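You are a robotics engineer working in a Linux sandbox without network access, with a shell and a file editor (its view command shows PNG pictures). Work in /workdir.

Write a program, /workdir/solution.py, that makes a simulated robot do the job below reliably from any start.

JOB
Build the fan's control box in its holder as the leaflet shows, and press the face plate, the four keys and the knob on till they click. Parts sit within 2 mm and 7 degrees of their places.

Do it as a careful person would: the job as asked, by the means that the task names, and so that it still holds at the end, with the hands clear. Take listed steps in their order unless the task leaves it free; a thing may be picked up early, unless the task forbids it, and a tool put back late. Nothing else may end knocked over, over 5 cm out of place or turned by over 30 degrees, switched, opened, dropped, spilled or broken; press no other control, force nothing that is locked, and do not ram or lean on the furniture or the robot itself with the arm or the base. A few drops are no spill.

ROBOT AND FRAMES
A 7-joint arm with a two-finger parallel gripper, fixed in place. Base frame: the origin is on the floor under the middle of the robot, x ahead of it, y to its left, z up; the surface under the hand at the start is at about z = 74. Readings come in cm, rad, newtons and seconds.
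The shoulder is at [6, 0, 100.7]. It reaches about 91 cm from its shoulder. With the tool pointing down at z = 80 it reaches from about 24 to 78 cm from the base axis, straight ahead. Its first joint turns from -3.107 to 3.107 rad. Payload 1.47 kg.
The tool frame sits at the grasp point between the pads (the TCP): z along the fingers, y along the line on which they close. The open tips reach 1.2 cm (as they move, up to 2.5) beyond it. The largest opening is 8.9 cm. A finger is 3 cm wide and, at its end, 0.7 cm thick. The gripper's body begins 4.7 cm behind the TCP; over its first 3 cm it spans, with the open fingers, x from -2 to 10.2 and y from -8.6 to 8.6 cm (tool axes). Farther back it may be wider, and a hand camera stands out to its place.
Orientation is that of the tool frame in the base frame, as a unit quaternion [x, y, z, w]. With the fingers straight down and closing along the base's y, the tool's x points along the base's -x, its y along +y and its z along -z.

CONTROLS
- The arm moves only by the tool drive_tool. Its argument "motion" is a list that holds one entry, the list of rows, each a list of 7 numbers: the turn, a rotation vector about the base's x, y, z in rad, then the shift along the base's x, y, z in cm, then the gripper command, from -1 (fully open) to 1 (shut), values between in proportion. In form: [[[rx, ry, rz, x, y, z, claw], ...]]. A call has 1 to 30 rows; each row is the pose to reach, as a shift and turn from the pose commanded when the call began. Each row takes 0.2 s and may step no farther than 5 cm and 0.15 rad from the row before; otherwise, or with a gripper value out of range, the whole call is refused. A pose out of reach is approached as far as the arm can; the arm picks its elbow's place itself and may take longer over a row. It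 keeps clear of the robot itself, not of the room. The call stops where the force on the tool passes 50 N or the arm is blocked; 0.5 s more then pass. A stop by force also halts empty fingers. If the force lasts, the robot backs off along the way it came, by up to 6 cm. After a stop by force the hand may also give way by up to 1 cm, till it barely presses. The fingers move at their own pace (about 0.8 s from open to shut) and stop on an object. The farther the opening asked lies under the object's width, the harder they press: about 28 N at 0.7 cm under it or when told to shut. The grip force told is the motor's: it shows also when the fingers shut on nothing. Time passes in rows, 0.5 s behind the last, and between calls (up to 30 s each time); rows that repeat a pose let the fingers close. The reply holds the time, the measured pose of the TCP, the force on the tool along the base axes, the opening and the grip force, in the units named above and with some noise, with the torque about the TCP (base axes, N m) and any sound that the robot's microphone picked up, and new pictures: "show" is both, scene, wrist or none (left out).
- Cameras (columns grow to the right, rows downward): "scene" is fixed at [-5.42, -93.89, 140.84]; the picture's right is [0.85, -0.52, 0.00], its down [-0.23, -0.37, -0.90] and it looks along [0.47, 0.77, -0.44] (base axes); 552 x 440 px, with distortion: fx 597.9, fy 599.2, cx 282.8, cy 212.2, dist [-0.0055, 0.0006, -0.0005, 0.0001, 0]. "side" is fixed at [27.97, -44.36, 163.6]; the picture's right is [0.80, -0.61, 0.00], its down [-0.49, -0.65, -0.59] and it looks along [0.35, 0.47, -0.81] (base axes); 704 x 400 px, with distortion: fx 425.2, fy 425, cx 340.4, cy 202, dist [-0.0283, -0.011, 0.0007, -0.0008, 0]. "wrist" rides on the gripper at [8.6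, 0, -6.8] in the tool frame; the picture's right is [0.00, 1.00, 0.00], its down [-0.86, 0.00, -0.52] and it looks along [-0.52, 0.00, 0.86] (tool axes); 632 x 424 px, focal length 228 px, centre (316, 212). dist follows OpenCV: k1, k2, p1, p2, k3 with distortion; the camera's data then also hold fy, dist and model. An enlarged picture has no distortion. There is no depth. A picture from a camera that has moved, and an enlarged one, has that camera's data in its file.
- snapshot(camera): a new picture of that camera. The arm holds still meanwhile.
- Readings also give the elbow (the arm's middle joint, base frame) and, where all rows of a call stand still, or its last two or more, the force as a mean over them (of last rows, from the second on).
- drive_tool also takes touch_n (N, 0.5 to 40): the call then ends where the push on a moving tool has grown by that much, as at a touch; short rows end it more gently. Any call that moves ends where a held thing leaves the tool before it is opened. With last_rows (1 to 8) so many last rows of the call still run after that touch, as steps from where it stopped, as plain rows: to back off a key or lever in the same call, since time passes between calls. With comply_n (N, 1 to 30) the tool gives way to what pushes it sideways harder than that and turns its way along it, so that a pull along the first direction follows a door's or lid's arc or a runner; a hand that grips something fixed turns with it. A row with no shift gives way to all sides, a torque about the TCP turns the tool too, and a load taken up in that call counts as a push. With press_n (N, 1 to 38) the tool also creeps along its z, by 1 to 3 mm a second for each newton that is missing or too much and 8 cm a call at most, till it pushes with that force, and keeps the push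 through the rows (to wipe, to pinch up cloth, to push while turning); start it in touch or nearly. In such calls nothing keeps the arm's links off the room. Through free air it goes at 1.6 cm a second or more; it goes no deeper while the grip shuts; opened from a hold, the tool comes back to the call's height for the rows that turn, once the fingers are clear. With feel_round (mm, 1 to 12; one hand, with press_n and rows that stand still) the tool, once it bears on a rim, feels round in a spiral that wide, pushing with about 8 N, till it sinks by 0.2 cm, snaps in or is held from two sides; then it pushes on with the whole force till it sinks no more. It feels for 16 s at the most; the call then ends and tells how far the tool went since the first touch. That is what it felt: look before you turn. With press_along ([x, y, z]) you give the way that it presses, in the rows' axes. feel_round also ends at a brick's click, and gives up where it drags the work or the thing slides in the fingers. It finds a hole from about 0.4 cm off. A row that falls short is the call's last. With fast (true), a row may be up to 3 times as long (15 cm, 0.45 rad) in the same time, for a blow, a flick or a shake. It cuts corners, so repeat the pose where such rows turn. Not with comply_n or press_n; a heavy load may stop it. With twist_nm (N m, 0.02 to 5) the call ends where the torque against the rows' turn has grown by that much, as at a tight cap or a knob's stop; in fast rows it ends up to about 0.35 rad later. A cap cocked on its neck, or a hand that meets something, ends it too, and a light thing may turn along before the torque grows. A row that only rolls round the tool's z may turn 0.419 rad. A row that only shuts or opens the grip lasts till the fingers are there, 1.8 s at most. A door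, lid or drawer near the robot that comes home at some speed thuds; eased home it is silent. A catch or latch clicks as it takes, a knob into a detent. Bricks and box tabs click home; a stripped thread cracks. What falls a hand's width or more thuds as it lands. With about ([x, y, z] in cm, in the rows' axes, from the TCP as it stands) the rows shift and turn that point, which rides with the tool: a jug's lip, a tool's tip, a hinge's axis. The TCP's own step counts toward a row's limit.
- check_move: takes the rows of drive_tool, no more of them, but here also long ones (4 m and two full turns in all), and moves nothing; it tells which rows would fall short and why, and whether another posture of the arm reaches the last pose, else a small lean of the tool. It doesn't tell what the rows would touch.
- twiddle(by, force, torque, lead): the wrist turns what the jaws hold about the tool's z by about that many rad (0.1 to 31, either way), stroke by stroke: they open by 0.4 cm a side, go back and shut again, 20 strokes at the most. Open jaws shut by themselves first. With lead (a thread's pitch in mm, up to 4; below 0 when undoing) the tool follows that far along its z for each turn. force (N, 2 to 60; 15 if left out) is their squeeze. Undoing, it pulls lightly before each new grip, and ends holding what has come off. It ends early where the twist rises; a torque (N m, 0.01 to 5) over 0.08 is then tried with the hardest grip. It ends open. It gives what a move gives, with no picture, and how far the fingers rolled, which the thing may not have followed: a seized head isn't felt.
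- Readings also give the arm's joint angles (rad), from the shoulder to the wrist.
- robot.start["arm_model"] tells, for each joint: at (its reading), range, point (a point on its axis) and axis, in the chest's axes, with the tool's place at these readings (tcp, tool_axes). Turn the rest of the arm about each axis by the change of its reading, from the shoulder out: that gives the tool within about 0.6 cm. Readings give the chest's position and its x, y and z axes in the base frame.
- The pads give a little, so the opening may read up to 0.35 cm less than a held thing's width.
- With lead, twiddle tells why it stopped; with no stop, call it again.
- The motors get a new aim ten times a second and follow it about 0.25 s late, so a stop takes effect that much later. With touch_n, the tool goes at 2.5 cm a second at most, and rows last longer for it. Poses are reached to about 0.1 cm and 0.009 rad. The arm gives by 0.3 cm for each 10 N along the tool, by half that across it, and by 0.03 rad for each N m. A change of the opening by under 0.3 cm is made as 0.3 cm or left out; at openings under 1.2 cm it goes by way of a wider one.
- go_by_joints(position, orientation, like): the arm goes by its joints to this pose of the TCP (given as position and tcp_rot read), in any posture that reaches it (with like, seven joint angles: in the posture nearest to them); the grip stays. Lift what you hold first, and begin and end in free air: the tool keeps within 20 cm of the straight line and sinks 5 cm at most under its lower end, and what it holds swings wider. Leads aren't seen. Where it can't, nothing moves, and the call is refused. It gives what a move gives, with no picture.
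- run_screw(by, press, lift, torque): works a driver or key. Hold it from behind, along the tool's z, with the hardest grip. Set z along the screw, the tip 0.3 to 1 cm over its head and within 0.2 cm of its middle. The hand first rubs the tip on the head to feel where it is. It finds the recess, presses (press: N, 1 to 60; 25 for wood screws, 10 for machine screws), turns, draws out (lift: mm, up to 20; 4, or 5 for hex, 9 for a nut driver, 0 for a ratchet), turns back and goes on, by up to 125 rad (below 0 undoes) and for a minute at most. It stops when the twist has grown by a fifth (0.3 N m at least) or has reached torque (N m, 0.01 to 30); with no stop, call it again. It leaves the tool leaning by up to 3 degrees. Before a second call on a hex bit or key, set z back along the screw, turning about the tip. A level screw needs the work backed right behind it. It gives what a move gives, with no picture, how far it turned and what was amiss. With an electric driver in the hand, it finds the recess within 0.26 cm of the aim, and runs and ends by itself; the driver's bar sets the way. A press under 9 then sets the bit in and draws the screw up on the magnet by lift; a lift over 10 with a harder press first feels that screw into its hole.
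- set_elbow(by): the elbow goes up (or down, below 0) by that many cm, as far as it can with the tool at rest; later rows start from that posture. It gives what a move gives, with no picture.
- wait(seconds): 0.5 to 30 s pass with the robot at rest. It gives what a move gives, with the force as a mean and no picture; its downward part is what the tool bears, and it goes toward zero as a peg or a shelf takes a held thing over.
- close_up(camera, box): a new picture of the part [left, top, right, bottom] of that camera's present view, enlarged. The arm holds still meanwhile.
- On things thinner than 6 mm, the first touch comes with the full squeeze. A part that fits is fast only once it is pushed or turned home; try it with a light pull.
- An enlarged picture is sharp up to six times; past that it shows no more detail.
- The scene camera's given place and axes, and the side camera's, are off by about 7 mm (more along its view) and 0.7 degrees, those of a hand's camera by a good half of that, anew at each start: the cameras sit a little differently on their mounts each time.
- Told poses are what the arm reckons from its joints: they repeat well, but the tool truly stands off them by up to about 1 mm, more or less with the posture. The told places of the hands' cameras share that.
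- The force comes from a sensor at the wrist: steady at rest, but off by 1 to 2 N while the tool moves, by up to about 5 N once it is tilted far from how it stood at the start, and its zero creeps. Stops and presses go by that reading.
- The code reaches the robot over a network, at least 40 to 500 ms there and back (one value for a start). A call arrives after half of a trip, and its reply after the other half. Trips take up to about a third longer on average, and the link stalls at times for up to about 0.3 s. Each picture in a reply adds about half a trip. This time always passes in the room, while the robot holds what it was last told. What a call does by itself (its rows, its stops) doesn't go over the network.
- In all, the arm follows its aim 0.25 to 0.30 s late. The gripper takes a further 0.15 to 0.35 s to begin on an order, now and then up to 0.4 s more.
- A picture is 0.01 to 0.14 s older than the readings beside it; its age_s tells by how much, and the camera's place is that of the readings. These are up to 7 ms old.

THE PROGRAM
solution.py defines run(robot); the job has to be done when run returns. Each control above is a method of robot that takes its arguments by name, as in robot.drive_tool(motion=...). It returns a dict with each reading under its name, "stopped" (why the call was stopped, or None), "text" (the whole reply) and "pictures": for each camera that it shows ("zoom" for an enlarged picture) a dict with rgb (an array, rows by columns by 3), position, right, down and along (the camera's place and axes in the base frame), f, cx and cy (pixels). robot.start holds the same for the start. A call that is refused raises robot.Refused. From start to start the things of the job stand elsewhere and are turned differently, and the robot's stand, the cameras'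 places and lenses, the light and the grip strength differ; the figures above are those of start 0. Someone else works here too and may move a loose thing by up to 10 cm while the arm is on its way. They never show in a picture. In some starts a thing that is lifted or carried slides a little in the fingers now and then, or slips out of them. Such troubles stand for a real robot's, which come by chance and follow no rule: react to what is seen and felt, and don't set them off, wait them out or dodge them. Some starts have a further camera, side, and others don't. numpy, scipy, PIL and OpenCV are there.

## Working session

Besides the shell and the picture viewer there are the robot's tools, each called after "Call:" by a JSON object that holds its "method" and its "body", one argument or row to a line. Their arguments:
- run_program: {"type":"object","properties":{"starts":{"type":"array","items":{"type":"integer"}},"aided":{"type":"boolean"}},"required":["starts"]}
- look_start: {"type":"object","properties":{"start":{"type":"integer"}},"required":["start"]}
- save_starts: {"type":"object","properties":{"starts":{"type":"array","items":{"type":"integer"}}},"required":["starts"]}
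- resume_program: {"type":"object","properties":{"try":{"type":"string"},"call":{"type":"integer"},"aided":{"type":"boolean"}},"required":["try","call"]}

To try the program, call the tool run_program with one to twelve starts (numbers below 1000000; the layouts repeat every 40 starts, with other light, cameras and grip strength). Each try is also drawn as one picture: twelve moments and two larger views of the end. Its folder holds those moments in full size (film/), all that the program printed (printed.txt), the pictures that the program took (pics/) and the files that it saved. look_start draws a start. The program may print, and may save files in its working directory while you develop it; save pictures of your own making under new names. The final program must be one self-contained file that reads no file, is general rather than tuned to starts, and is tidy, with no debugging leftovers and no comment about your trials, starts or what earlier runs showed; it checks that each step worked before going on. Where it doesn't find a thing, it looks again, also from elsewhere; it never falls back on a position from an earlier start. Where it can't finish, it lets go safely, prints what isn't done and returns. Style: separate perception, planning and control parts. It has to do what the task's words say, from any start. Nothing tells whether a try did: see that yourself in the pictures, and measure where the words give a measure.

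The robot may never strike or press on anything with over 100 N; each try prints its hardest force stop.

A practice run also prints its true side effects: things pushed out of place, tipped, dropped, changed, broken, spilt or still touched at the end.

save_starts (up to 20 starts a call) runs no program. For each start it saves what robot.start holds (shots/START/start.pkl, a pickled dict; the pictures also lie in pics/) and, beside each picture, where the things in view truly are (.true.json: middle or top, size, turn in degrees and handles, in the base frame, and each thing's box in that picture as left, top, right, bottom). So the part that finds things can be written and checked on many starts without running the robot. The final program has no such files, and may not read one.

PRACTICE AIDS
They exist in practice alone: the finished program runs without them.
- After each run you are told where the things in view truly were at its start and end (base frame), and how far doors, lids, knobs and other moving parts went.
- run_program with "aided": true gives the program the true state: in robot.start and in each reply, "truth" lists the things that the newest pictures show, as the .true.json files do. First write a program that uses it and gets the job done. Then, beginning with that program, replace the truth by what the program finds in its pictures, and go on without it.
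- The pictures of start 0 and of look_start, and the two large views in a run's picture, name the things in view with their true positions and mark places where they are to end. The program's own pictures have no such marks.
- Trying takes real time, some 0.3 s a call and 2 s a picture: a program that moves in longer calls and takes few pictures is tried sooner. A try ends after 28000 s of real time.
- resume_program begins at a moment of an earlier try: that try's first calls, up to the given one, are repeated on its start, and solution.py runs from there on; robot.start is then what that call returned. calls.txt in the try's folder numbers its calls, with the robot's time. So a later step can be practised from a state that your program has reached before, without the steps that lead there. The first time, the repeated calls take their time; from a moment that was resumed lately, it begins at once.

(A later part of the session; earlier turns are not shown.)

View /workdir/v/m.png

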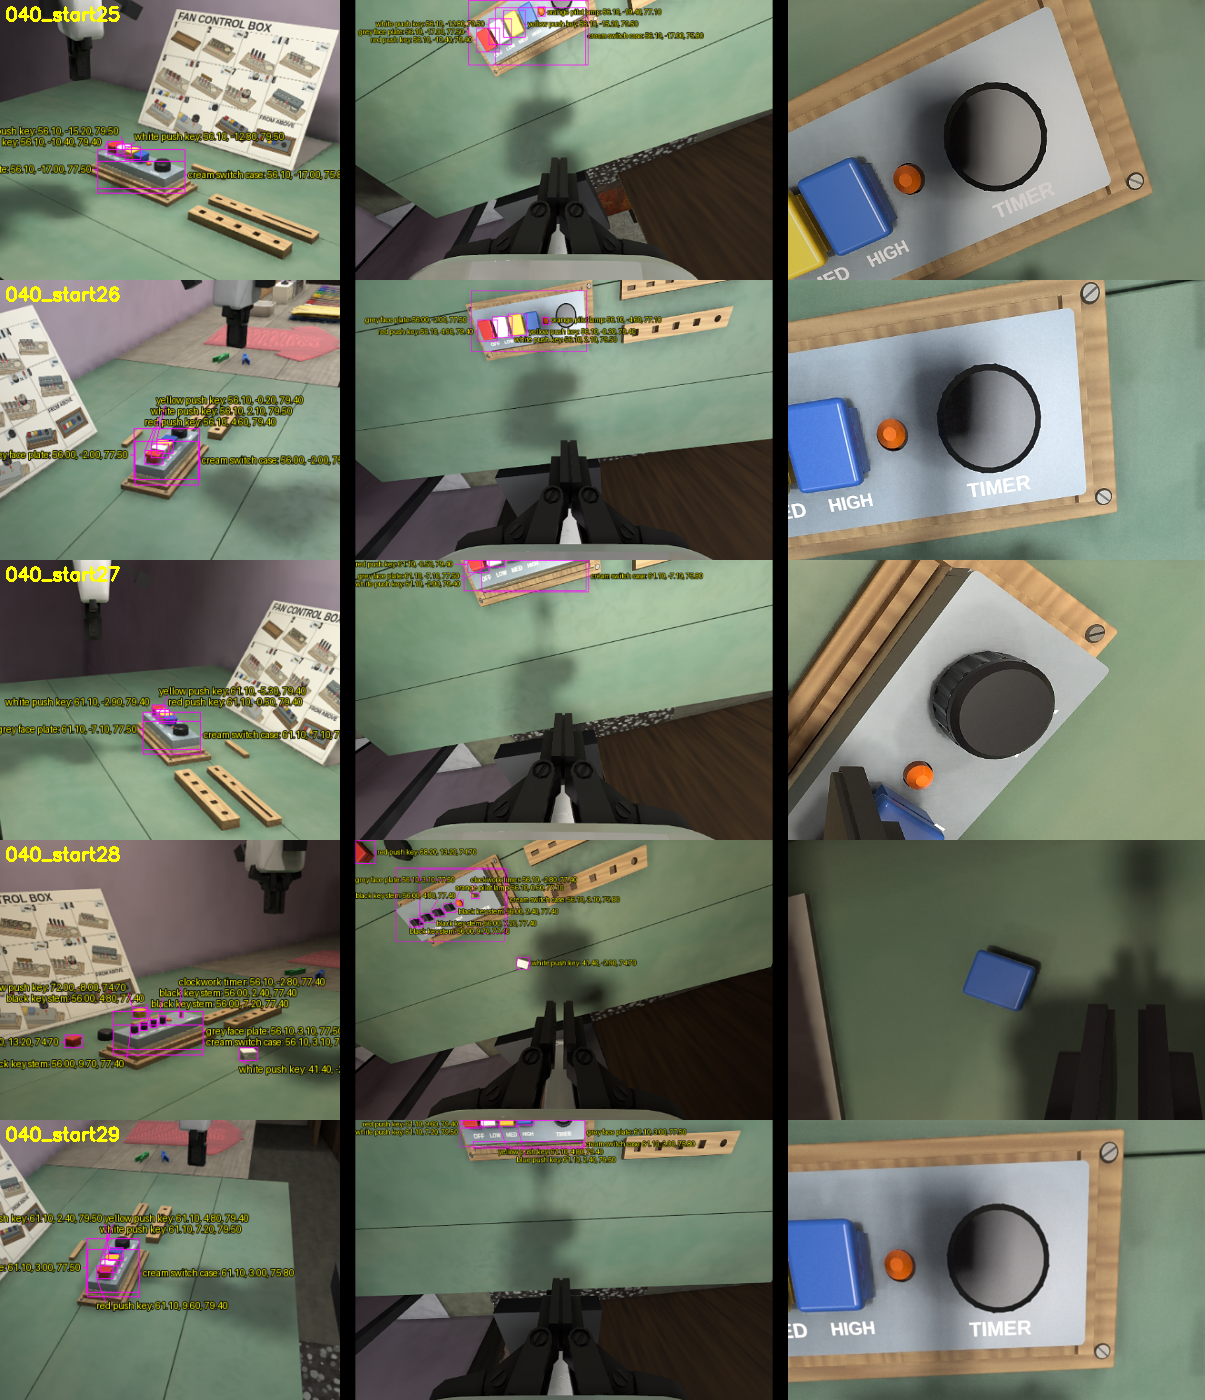

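View /workdir/runs/040_start28/film.png

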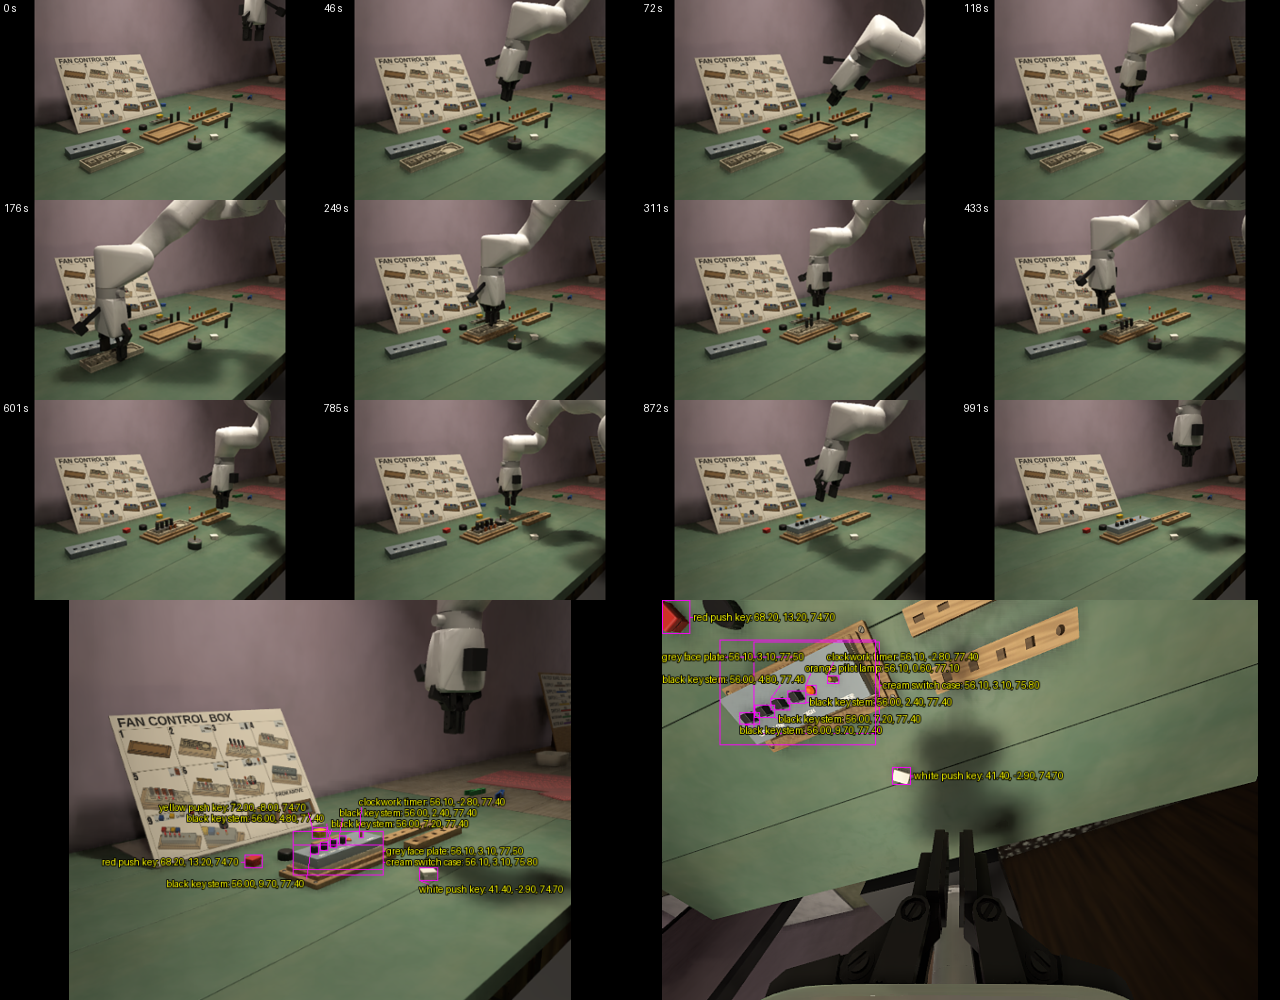

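```bash
cd /workdir && cat src/40_planning.py
```

```text
# ======================================================================================
# Planning
# ======================================================================================

SHOULDER = np.array([6.0, 0.0, 100.7])
CRUISE = 6.5        # height over the table of the lowest point of hand and load on their way
FIXTURES = ('leaflet', 'holder', 'contact rack', 'spare rack', 'block')


class Stuck(Exception):
    """Something can't be done."""


class Setback(Exception):
    """Something went wrong that another try may mend."""


def bearing(point):
    return np.arctan2(point[1] - SHOULDER[1], point[0] - SHOULDER[0])


def outward(point):
    return np.array([np.cos(bearing(point)), np.sin(bearing(point)), 0])


def lean_and_roll(pose):
    """A tool pose's lean (a level rotation vector) and its turn about the vertical.

    The roll is counted so that it passes no stop of the wrist: half a turn more than the tool's
    bearing has the camera on the side away from the robot."""
    axis = np.cross(-UP, pose[:3, 2])
    size = np.linalg.norm(axis)
    lean = axis / max(size, 1e-9) * np.arctan2(size, -pose[2, 2])
    middle = bearing(pose[:3, 3]) + np.pi
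    return lean, middle + wrap(yaw_of(turn(*-lean) @ pose @ inv(TOOL_DOWN)) - middle)


def wrist_twist(pose):
    """How far the wrist is turned from the middle of its range."""
    return abs(lean_and_roll(pose)[1] - bearing(pose[:3, 3]) - np.pi)


def reachable(pose, twist=140 * DEG):
    flange = pose[:3, 3] - 24.7 * pose[:3, 2] - SHOULDER
    across = flange - (flange @ pose[:3, 2]) * pose[:3, 2]
    wrist = flange - 7.6 * across / np.linalg.norm(across)
    return np.linalg.norm(wrist) < 64.0 and np.hypot(*flange[:2]) > 20 and wrist_twist(pose) <= twist


def approachable(pose):
    """Whether the tool can come down to a pose from where it travels."""
    return reachable(pose) and reachable(shift(z=CRUISE) @ pose)


def lifted(pose, height):
    """A tool pose raised by that much, as nearly straight up as can be without moving across the fingers."""
    way = UP - pose[2, 1] * pose[:3, 1]
    return shift(*(way * height / way[2])) @ pose


def between(start, end, step, turn_step=0.13):
    """Tool poses from start (left out) to end, at most step apart."""
    (lean0, roll0), (lean1, roll1) = lean_and_roll(start), lean_and_roll(end)
    way = end[:3, 3] - start[:3, 3]
    angle = abs(roll1 - roll0) + np.linalg.norm(lean1 - lean0)
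    count = int(np.ceil(max(np.linalg.norm(way) / step, angle / turn_step, 1e-6)))
    return [shift(*(start[:3, 3] + t * way)) @ turn(*(lean0 + t * (lean1 - lean0)))
            @ turn(z=roll0 + t * (roll1 - roll0)) @ TOOL_DOWN for t in np.arange(1, count + 1) / count]


class Scene:
    """What is known to stand on the table."""

    def __init__(self, table_z):
        self.table_z = table_z
        self.top = None     # the survey's map of the table top
        self.things = []
        self.shunned = []   # places where setting a thing down went wrong

    def the(self, kind):
        return next(thing for thing in self.things if thing.kind == kind)

    def standing(self, *but):
        return [thing for thing in self.things if thing.pose is not None and thing not in but]

    def loose(self):
        return [thing for thing in self.things if thing.kind not in FIXTURES and not thing.built_in]

    def neighbours(self, thing):
        """The loose things on the table that may be in the way of the hand at this one, nearest first."""
        def apart(other):
            return level_distance(other.centre, thing.centre) - other.radius - thing.radius

        others = [other for other in self.loose() if other is not thing and other.pose is not None and not other.racked]
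        return sorted((other for other in others if apart(other) < 9), key=apart)

    def supposing(self, thing, pose):
        """A scene and a thing like these, but with the thing elsewhere."""
        scene, moved = copy.copy(self), replace(thing, pose=pose)
        scene.things = [moved if other is thing else other for other in self.things]
        return scene, moved

    def free_slots(self, thing):
        """The poses that a contact or the rail would have in the empty slots of their rack."""
        poses = [self.the('contact rack').pose @ shift(x, 0, RACK_FLOOR) for x in RACK_X.get(thing.kind, ())]
        return [pose for pose in poses
                if all(level_distance(pose[:3, 3], other.centre) > 0.5 for other in self.standing() if other.racked)]

    def rest_heights(self, thing):
        """The heights at which a loose thing's underside may rest."""
        raised = {'bar': SHAPES['block'].size[2], 'contact': RACK_FLOOR, 'rail': RACK_FLOOR}
        return [self.table_z] + ([self.table_z + raised[thing.kind]] if thing.kind in raised else [])

    def touching(self, thing, *but):
        """The things that are near enough for this one to lean on."""
        outline = apply(thing.pose, thing.shape.skin(0.5))
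        return [other for other in self.standing(thing, *but) if other.kind != 'leaflet'
                and other.shape.distance(apply(inv(other.pose), outline)).min() < 1.2]

    def ledges(self, thing, *but):
        """The heights of the table and of the tops of the things near this one."""
        return self.rest_heights(thing) + [apply(other.pose, corners(*bound))[:, 2].max()
                                           for other in self.touching(thing, *but) for bound in other.shape.bounds]

    def possible(self, thing, pose):
        """Whether a loose thing can be there without sinking into the table or into another thing."""
        core = apply(pose, thing.shape.skin(0.4, 0.18))
        for other in self.standing(thing):
            if other.built_in and other.kind in INMATES.get(thing.kind, ()):
                continue
            local = apply(inv(other.pose), core)
            if other.kind == 'contact rack' and thing.kind in RACKED:
                local = local[(np.abs(local[:, 1]) > 0.3) | (local[:, 2] < RACK_FLOOR - 0.1)]   # outside its slots
            if other.exact and other.shape.distance(local).min(initial=1) < 0:
                return False
        return core[:, 2].min() > self.table_z - 0.07

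    def hiding(self, thing, *but):
        """Shapes and poses of the things that may hide some of this one."""
        return [(other.shape, other.pose) for other in self.standing(thing, *but) if other.kind != 'leaflet'
                and np.linalg.norm(other.centre - thing.centre) < 6 + (other.shape.size[0] + thing.shape.size[0]) / 2]

    def clearance(self, points, *but):
        """The room between the points and the things, up to 2 cm; roughly known ones get a wider berth."""
        room = 2.0
        for thing in self.standing(*but):
            berth = 0.0 if thing.exact else 0.5
            local = apply(inv(thing.pose), points)
            local = local[((local > thing.shape.low - room - berth) & (local < thing.shape.high + room + berth)).all(1)]
            if len(local):
                room = min(room, thing.shape.distance(local).min() - berth)
        return room

    def hand_room(self, pose, gap, *but):
        points = apply(pose, hand_shape(round(gap, 1)).body)
        return -1.0 if points[:, 2].min() < self.table_z else self.clearance(points, *but)

    def clear_sight(self, pose, thing):
        """Whether nothing stands between the camera, with the tool at that pose, and the thing."""
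        return self.clearance(np.linspace(apply(pose, CAMERA_IN_TOOL[:3, 3]), thing.centre, 20)[:14], thing) > 0.7


def plan_route(scene, start, end, bulk, load=None):
    """Poses that lead from start to end: up, across (round the leaflet if need be) and down.

    bulk holds points of the hand and its load in the tool frame."""
    def raised(pose, extra=0.0):
        lack = scene.table_z + CRUISE + extra - apply(pose, bulk)[:, 2].min()
        return shift(z=max(lack, 0)) @ pose

    def drawn_in(pose, by):
        return shift(*(-by * outward(pose[:3, 3]))) @ pose

    def free(route):
        for a, b in zip(route, route[1:]):
            for pose in between(a, b, 3.0, turn_step=0.25)[:-1]:
                points = apply(pose, bulk)
                if not reachable(pose, np.pi) or points[:, 2].min() < scene.table_z + CRUISE - 1.2:
                    return False
                if scene.clearance(points, load) < 0.3:
                    return False
        return True

    for extra in (0, 2, 5, 9, 14):
        first, last = raised(start, extra), raised(end, extra)
        for by_first, by_last in ((0, 0), (0, 10), (10, 0), (10, 10), (20, 20), (-8, -8)):
            route = [first, drawn_in(first, by_first), drawn_in(last, by_last), last]
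            if free(route):
                return route + [end]
    raise Setback('no free way was found for the hand')


def camera_pose(eye, roll, lean):
    """The tool pose that has the camera at eye, leaning so that the camera looks more downward."""
    pose = turn(z=roll) @ TOOL_DOWN @ turn(y=lean)
    return shift(*(eye - apply(pose, CAMERA_IN_TOOL[:3, 3]))) @ pose


def overlook(scene, radius, angle, height):
    """The tool pose that has the camera look straight down from a place given round the shoulder."""
    eye = np.r_[SHOULDER[:2] + radius * np.array([np.cos(angle), np.sin(angle)]), scene.table_z + height]
    return camera_pose(eye, angle + np.pi, 31 * DEG)


def home(pose):
    """A tool pose on the same bearing, high over the near side of the table."""
    angle = np.clip(bearing(pose[:3, 3]), -0.7, 0.7)
    return place(*(SHOULDER[:2] + 40 * np.array([np.cos(angle), np.sin(angle)])), 100, angle + np.pi) @ TOOL_DOWN


def in_sight(tool, point, lowest):
    """Whether the camera has the point well in its picture, which ends at that slope towards the fingers."""
    right, down, along = apply(inv(tool @ CAMERA_IN_TOOL), point)
    return -0.62 * along < down < lowest * along and abs(right) < 0.8 * along


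def plan_look(scene, point, eyes, gap):
    """A tool pose from which the camera sees the point past the fingers, from the first of the eyes that will do."""
    for eye, lean, twist in product(eyes, (12, 25, 38, 52), (0, -45, 45, -90, 90)):
        pose = camera_pose(eye, bearing(point) + np.pi + twist * DEG, lean * DEG)
        if in_sight(pose, point, 0.15) and reachable(pose) and scene.hand_room(pose, gap) > 1.0:
            return pose
    raise Setback('no place was found to look from')


def plan_look_over(scene, thing, goal, gap):
    """Two tool poses, turned as for a grasp, to see the thing from: well above it, and just short of it."""
    tips, top = apply(goal, hand_shape(round(gap, 1)).body)[:, 2].min(), thing.corners[:, 2].max()
    high = shift(z=max(scene.table_z + CRUISE, top + 2) - tips) @ goal
    ahead = (apply(inv(goal), thing.corners)[:, 0].max() - 1.5) * goal[:3, 0]
    offset = (goal[:3, 3] + ahead - apply(high, CAMERA_IN_TOOL[:3, 3])) * (1, 1, 0)
    choices = [shift(*(share * offset)) @ high for share in (1, 0.7, 0.4, -0.5)]
    first = next((pose for pose in choices if in_sight(pose, goal[:3, 3] + ahead, 0.6) and reachable(pose)
                  and scene.hand_room(pose, gap) > 0.5), high)
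    return first, lifted(goal, top + 0.6 - tips)


@dataclass
class Step:
    """One part's way into the box."""
    kind: str
    tint: str
    base: str           # the thing that it is lined up with
    seat: np.ndarray    # its place, in the frame of that thing
    entry: float        # how far above its place it first meets something
    grips: list         # (turn of the hand, x, y, height of the finger tips) in the seated part's frame
    snaps: bool = False


def leaflet_steps():
    """The steps as the leaflet shows them."""
    def across(offsets, tips):
        return [(yaw, x, 0, tips) for x in offsets for yaw in (0, np.pi)]

    middle = (0, 1.5, -1.5, 3, -3)
    steps = [Step('case', 'cream', 'holder', shift(z=HOLDER_FLOOR), 0.8, across(middle, 0.92))]
    steps += [Step('stem', 'black', 'case', shift(x, 0, CASE_FLOOR), 1.2, [(0, 0, 0, 2.3)]) for x in STEM_X]
    steps += [Step('bar', 'steel', 'case', shift(-3, 0, CASE_TOP), 2.8, across((0, 1.2, -1.2, 2.4, -2.4), 0.04))]
    steps += [Step('contact', 'orange', 'case', shift(x, CONTACT_Y, CASE_FLOOR), 0.9, [(-np.pi / 2, 0, -1.15, 1.3)])
              for x in STEM_X[:3]]
    ends = [(0, 5.1, 0, 1.58), (np.pi, -5.1, 0, 1.58)]
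    steps += [Step('rail', 'yellow', 'case', shift(-3, RAIL_Y, CASE_FLOOR), 0.6, ends),
              Step('timer', 'metal', 'case', shift(TIMER_X, 0, CASE_FLOOR), 0.7, across((0,), 1.35)),
              Step('lamp', 'orange', 'case', shift(LAMP_X, 0, CASE_FLOOR), 1.0, across((0.45,), 2.4)),
              Step('plate', 'grey', 'case', shift(z=CASE_TOP), 2.9, across(middle, 0.4), True)]
    steps += [Step('key', tint, 'plate', shift(x, 0, 2.05), 0.75, [(0, -0.4, 0, 0.55)], True)
              for tint, x in zip(('blue', 'yellow', 'white', 'red'), STEM_X)]
    return steps + [Step('knob', 'black', 'plate', shift(TIMER_X, 0, 1.85), 1.05, across((0,), 0.4), True)]


@dataclass
class Grasp:
    tool: np.ndarray            # the tool's pose in the part's frame
    width: float
    opening: float
    seat_turn: float = 0.0      # by how much the part's frame is turned once it is seated
    up: tuple = (0, 0, 1)       # the direction of its own that is to be up if it is set down
    flush: bool = True          # whether the pads lie flat on it


def width_across(thing, yaw):
    if thing.symmetry == 0:
        return thing.shape.size[0]
    return abs(np.sin(yaw)) * thing.shape.size[0] + abs(np.cos(yaw)) * thing.shape.size[1]


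def like_turns(thing):
    """The turns about its z that leave a part as it was."""
    return np.arange(0, 2 * np.pi - 0.01, thing.symmetry or 15 * DEG)


def widest_opening(scene, thing, pose, width):
    """An opening with which the fingers get round the thing, and the room that they have then."""
    for spare in (1.4, 0.7):
        room = scene.hand_room(pose, width + spare, thing)
        if room > 0.25:
            break
    return width + spare, room


def plan_grasp(scene, thing, step):
    """The best grasp that suits both where the thing stands and its seat, or None."""
    if tilt_of(thing.pose) > 30 * DEG:
        return None
    seat = scene.the(step.base).pose @ step.seat
    options = []
    for rank, (yaw, x, y, tips) in enumerate(step.grips):
        width = width_across(thing, yaw)
        tool = shift(x, y, tips + tip_reach(width)) @ turn(z=yaw) @ TOOL_DOWN
        if not reachable(seat @ tool):
            continue
        for like in like_turns(thing):
            pose = thing.pose @ turn(z=like) @ tool
            if approachable(pose) and not thing.eludes(pose):
                opening, room = widest_opening(scene, thing, pose, width)
                if room > 0.1:
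                    merit = min(room, 0.8) + 0.3 * (opening - width) - 0.03 * rank - 0.1 * wrist_twist(pose)
                    options.append((merit, Grasp(turn(z=like) @ tool, width, opening, -like)))
    return max(options, key=lambda option: option[0], default=(0, None))[1]


def turns_left(thing, up):
    """How many quarter turns between the fingers it takes to right a part that has this direction up."""
    if up[2] > 0.7 or up[2] < -0.7 and thing.kind in REVERSIBLE:
        return 0
    return 1 if abs(up[2]) < 0.7 and extent(thing, unit(np.cross(up, UP))) < WIDEST - 1.5 else 2


def extent(thing, way):
    """A part's size along a direction of its own."""
    size = thing.shape.size
    return np.abs(way) @ size if thing.symmetry else np.hypot(*way[:2]) * size[0] + abs(way[2]) * size[2]


def closings(thing):
    """Directions of its own along which the fingers may close on a part, and by how much they are off flush."""
    up = thing.pose[2, :3]
    if thing.symmetry == 0:
        ways = [turn(z=angle)[:3, 0] for angle in np.arange(12) * 15 * DEG]
        return [(way, 0.0) for way in ways if abs(way @ up) < 0.3]
    found = []
    for axis in np.eye(3):
        if abs(axis @ up) < 0.8:
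            level = unit(axis - (axis @ up) * up)
            ways = [turn(*(up * askew * DEG))[:3, :3] @ level for askew in (0, 15, -15, 30, -30)]
            found += [(way, np.arccos(way @ axis)) for way in ways[:1 if thing.radius > 3 else 5] if way @ axis < 0.995]
            found += [(axis, 0.0)]
    return [(way, askew) for way, askew in found if extent(thing, way) < WIDEST - 1.5]


def pad_contacts(thing, way):
    """Points in a part's middle plane that pads closing along a direction of its own would press on."""
    axis = np.abs(way).argmax()
    widest = [bound for bound in thing.shape.bounds
              if bound[0][axis] < thing.shape.low[axis] + 0.1 or bound[1][axis] > thing.shape.high[axis] - 0.1]
    low, high = np.min(widest, (0, 1)), np.max(widest, (0, 1))
    free = (np.arange(3) != axis) if thing.symmetry else UP
    lines = [np.linspace(a + 0.03, b - 0.03, 5 + int(3 * (b - a) / thing.shape.size.min())) if spread else [(a + b) / 2]
             for a, b, spread in zip(low, high, free)]
    return lattice(*lines)


def pinches(thing, way, lean):
    """Tool poses in a part's frame that close along a way with the hand leaning so.

    Gives their common turn and, for each, the TCP, how deep it bites and how far from the part's middle."""
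    down = unit((thing.pose[2, :3] @ way) * way - thing.pose[2, :3])
    tool = np.eye(4)
    tool[:3, :3] = np.column_stack([np.cross(way, down), way, down]) @ turn(y=lean)[:3, :3]
    width = round(extent(thing, way), 1)
    tips = tip_reach(width) * tool[:3, 2]
    across = np.cross(way, down)
    reach = extent(thing, across) / 2 + 1.5
    lifts = [lift for lift in (0.04, 0.3, 0.6, 1, 1.5, 2, 3, 5, 7, 10, 15) if lift < np.ptp(thing.corners[:, 2])]
    stations, lifts = (grid.ravel() for grid in np.meshgrid(np.linspace(-reach, reach, 15 + int(2 * reach)), lifts))
    origins = thing.shape.middle - tips + stations[:, None] * across
    lowest = apply(thing.pose, origins)[:, 2] + (hand_shape(width).body @ (thing.pose @ tool)[2, :3]).min()
    origins += ((thing.shape.bottom(thing.pose) + lifts - lowest) / (thing.pose[2, :3] @ down))[:, None] * down
    contacts = pad_contacts(thing, way)
    points = (contacts - (origins + tips)[:, None]) @ tool[:3, :3]
    depths = np.minimum(1.47 - np.abs(points[..., 0]), np.minimum(-0.13 - points[..., 2], 3.2 + points[..., 2]))
    levers = np.where(depths > 0.05, np.linalg.norm(contacts - thing.shape.middle, axis=1), np.inf).min(1)
    good = depths.max(1) > 0.1
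    return tool, origins[good], depths.max(1)[good], levers[good]


def grasp_options(thing, turns):
    """Rated grasps with which a part can be set down again with so many quarter turns left to do."""
    shape, now = thing.shape, thing.pose[2, :3]
    options = []
    for (axis, askew), sign, lean in product(closings(thing), (1, -1), np.arange(-35, 61, 5) * DEG):
        way, width = sign * axis, extent(thing, axis)
        tool, origins, bites, levers = pinches(thing, way, lean)
        first = X if abs(way[2]) > 0.5 else UP
        ups = [now] if askew else [first, -first, np.cross(way, first), np.cross(first, way)]
        for up in ups:
            last_lean = np.arctan2(up @ tool[:3, 0], -up @ tool[:3, 2])
            if not len(bites) or turns_left(thing, up) != turns or not -36 * DEG < last_lean < 61 * DEG:
                continue
            lowest = (origins - shape.middle) @ up + (hand_shape(round(width, 1)).body @ (up @ tool[:3, :3])).min()
            off_middle = np.abs((origins + 1.5 * tool[:3, 2] - shape.middle) @ tool[:3, 0])
            merits = (2 * np.minimum(bites, 0.6) - 0.15 * levers - 0.05 * off_middle - 2.5 * askew - abs(way @ now)
                      - abs(lean) * (1.0 if lean > 0 else 2.2) - 0.5 * abs(last_lean))
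            clear = np.flatnonzero(lowest + extent(thing, up) / 2 > 0.03)
            ranked = clear[np.argsort(-merits[clear])]
            picks = np.unique(np.round(np.geomspace(1, len(ranked), 10)).astype(int)) - 1 if len(ranked) else []
            for k in ranked[picks]:
                grasp = Grasp(shift(*origins[k]) @ tool, width, 0, up=up, flush=not askew)
                options.append((merits[k] - 0.1 * wrist_twist(thing.pose @ grasp.tool), grasp))
    return [grasp for _, grasp in sorted(options, key=lambda option: -option[0])]


def plan_any_grasp(scene, thing, turns):
    """The best grasp that will do to move the thing and leave it so many quarter turns from upright, or None."""
    tight = None
    for grasp in grasp_options(thing, turns):
        pose = thing.pose @ grasp.tool
        if approachable(pose) and not thing.eludes(pose):
            grasp.opening, room = widest_opening(scene, thing, pose, grasp.width)
            hand = apply(grasp.tool, hand_shape(round(grasp.opening, 1)).body)
            if room > 0.1 and thing.shape.distance(hand).min() > 0:
                if room > 0.3 and scene.clear_sight(pose, thing):
                    return grasp
                tight = tight or grasp
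    return tight


def plan_set_down(scene, thing, hold, grasp, near):
    """Poses for a thing held so on free table, well within reach and nearest to a point first."""
    spots = [SHOULDER[:2] + radius * np.array([np.cos(angle), np.sin(angle)])
             for radius in range(39, 64, 3) for angle in np.arange(-36, 50, 4) * DEG]
    spots = [spot for spot in spots if all(level_distance(spot, other) > 5 for other in scene.shunned)]
    outline = thing.shape.skin(1.0)
    for spot in sorted(spots, key=lambda spot: level_distance(spot, near)):
        poses = [thing.shape.laid(grasp.up, spot, scene.table_z, yaw) for yaw in np.arange(12) * 30 * DEG]
        for pose in sorted(poses, key=lambda pose: wrist_twist(pose @ inv(hold)))[:7]:
            around = np.concatenate([apply(pose, outline) + (x, y, 0) for x in (-2, 2) for y in (-2, 2)])
            tool = shift(z=0.3) @ pose @ inv(hold)
            if (scene.top[Survey.cells(around)].all() and scene.clearance(around, thing) > 1.0
                    and approachable(tool) and scene.hand_room(tool, grasp.opening, thing) > 1.0):
                yield pose


def push_ways(scene, thing):
    """Directions and lengths of pushes that leave a part freer or better within reach, best first."""
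    outline = apply(thing.pose, thing.shape.skin(0.6)) + 0.15 * UP

    def ease(by):
        dropped = outline + by - (outline[:, 2].min() - scene.table_z) * UP
        distance = level_distance(thing.centre + by, SHOULDER)
        return min(scene.clearance(dropped, thing), 1.8) - 0.25 * max(distance - 68.5, 38 - distance, 0)

    side = thing.pose[:3, np.argmax(thing.shape.size * (np.abs(thing.pose[2, :3]) < 0.7))]
    now, snug, rated = ease(0), min(scene.clearance(outline, thing), 0.2) - 0.12, []
    for angle in np.arange(0, 360, 90 if thing.radius > 3 else 45) * DEG:
        way = turn(z=np.arctan2(side[1], side[0]) + angle)[:3, 0]
        gains = [(0.0, 0)]
        for length in np.arange(1, 22):
            moved = outline + length * way
            if scene.clearance(moved, thing) < snug or not scene.top[Survey.cells(moved)].all():
                break
            gains.append((ease(length * way) - now - 0.035 * length, length))
        rated.append((*max(gains), way))
    return [(way, length) for gain, length, way in sorted(rated, key=lambda entry: -entry[0]) if gain > 0.15]


def plan_push(scene, thing):
    """For a part that can't be grasped: an opening, and the two ends of a stroke that pushes it elsewhere; or None."""
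    outline = apply(thing.pose, thing.shape.skin(0.4))
    tilt, top = np.cross(outward(thing.centre), UP), outline[:, 2].max()
    for way, length in push_ways(scene, thing):
        across = np.cross(UP, way)
        wide = np.ptp(outline @ across)
        asides = [aside for aside in (0, 1, -1, 2, -2, 3, -3) if abs(aside) < wide / 2 + 0.9]
        lifts = [lift for lift in (0.12, 0.5, 0.9, 1.3, 1.8, 2.3, 2.8) if scene.table_z + lift < top - 0.2]
        for aside, lean, twist, lift in product(asides, (0, 15, 25, 35, 45), (90, -90, 0, 180), lifts):
            gap = 4.4 if wide > 8 and twist in (0, 180) else 0.0
            pose = turn(*(lean * DEG * tilt)) @ turn(z=np.arctan2(way[1], way[0]) + twist * DEG) @ TOOL_DOWN
            points = apply(pose, hand_shape(gap).body)
            height = scene.table_z + lift - points[:, 2].min()
            front = (points[points[:, 2] + height < top + 0.2] @ way).max()
            behind = (outline @ way).min() - front - 0.4
            start = shift(*((thing.centre @ across + aside) * across + behind * way + height * UP)) @ pose
            stroke = between(start, shift(*((length + 0.4) * way)) @ start, 1.5)
            if approachable(start) and reachable(stroke[-1]):
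                if all(scene.hand_room(at, gap, thing) > 0.1 for at in [start, *stroke]):
                    return gap, start, stroke[-1]
    return None
```

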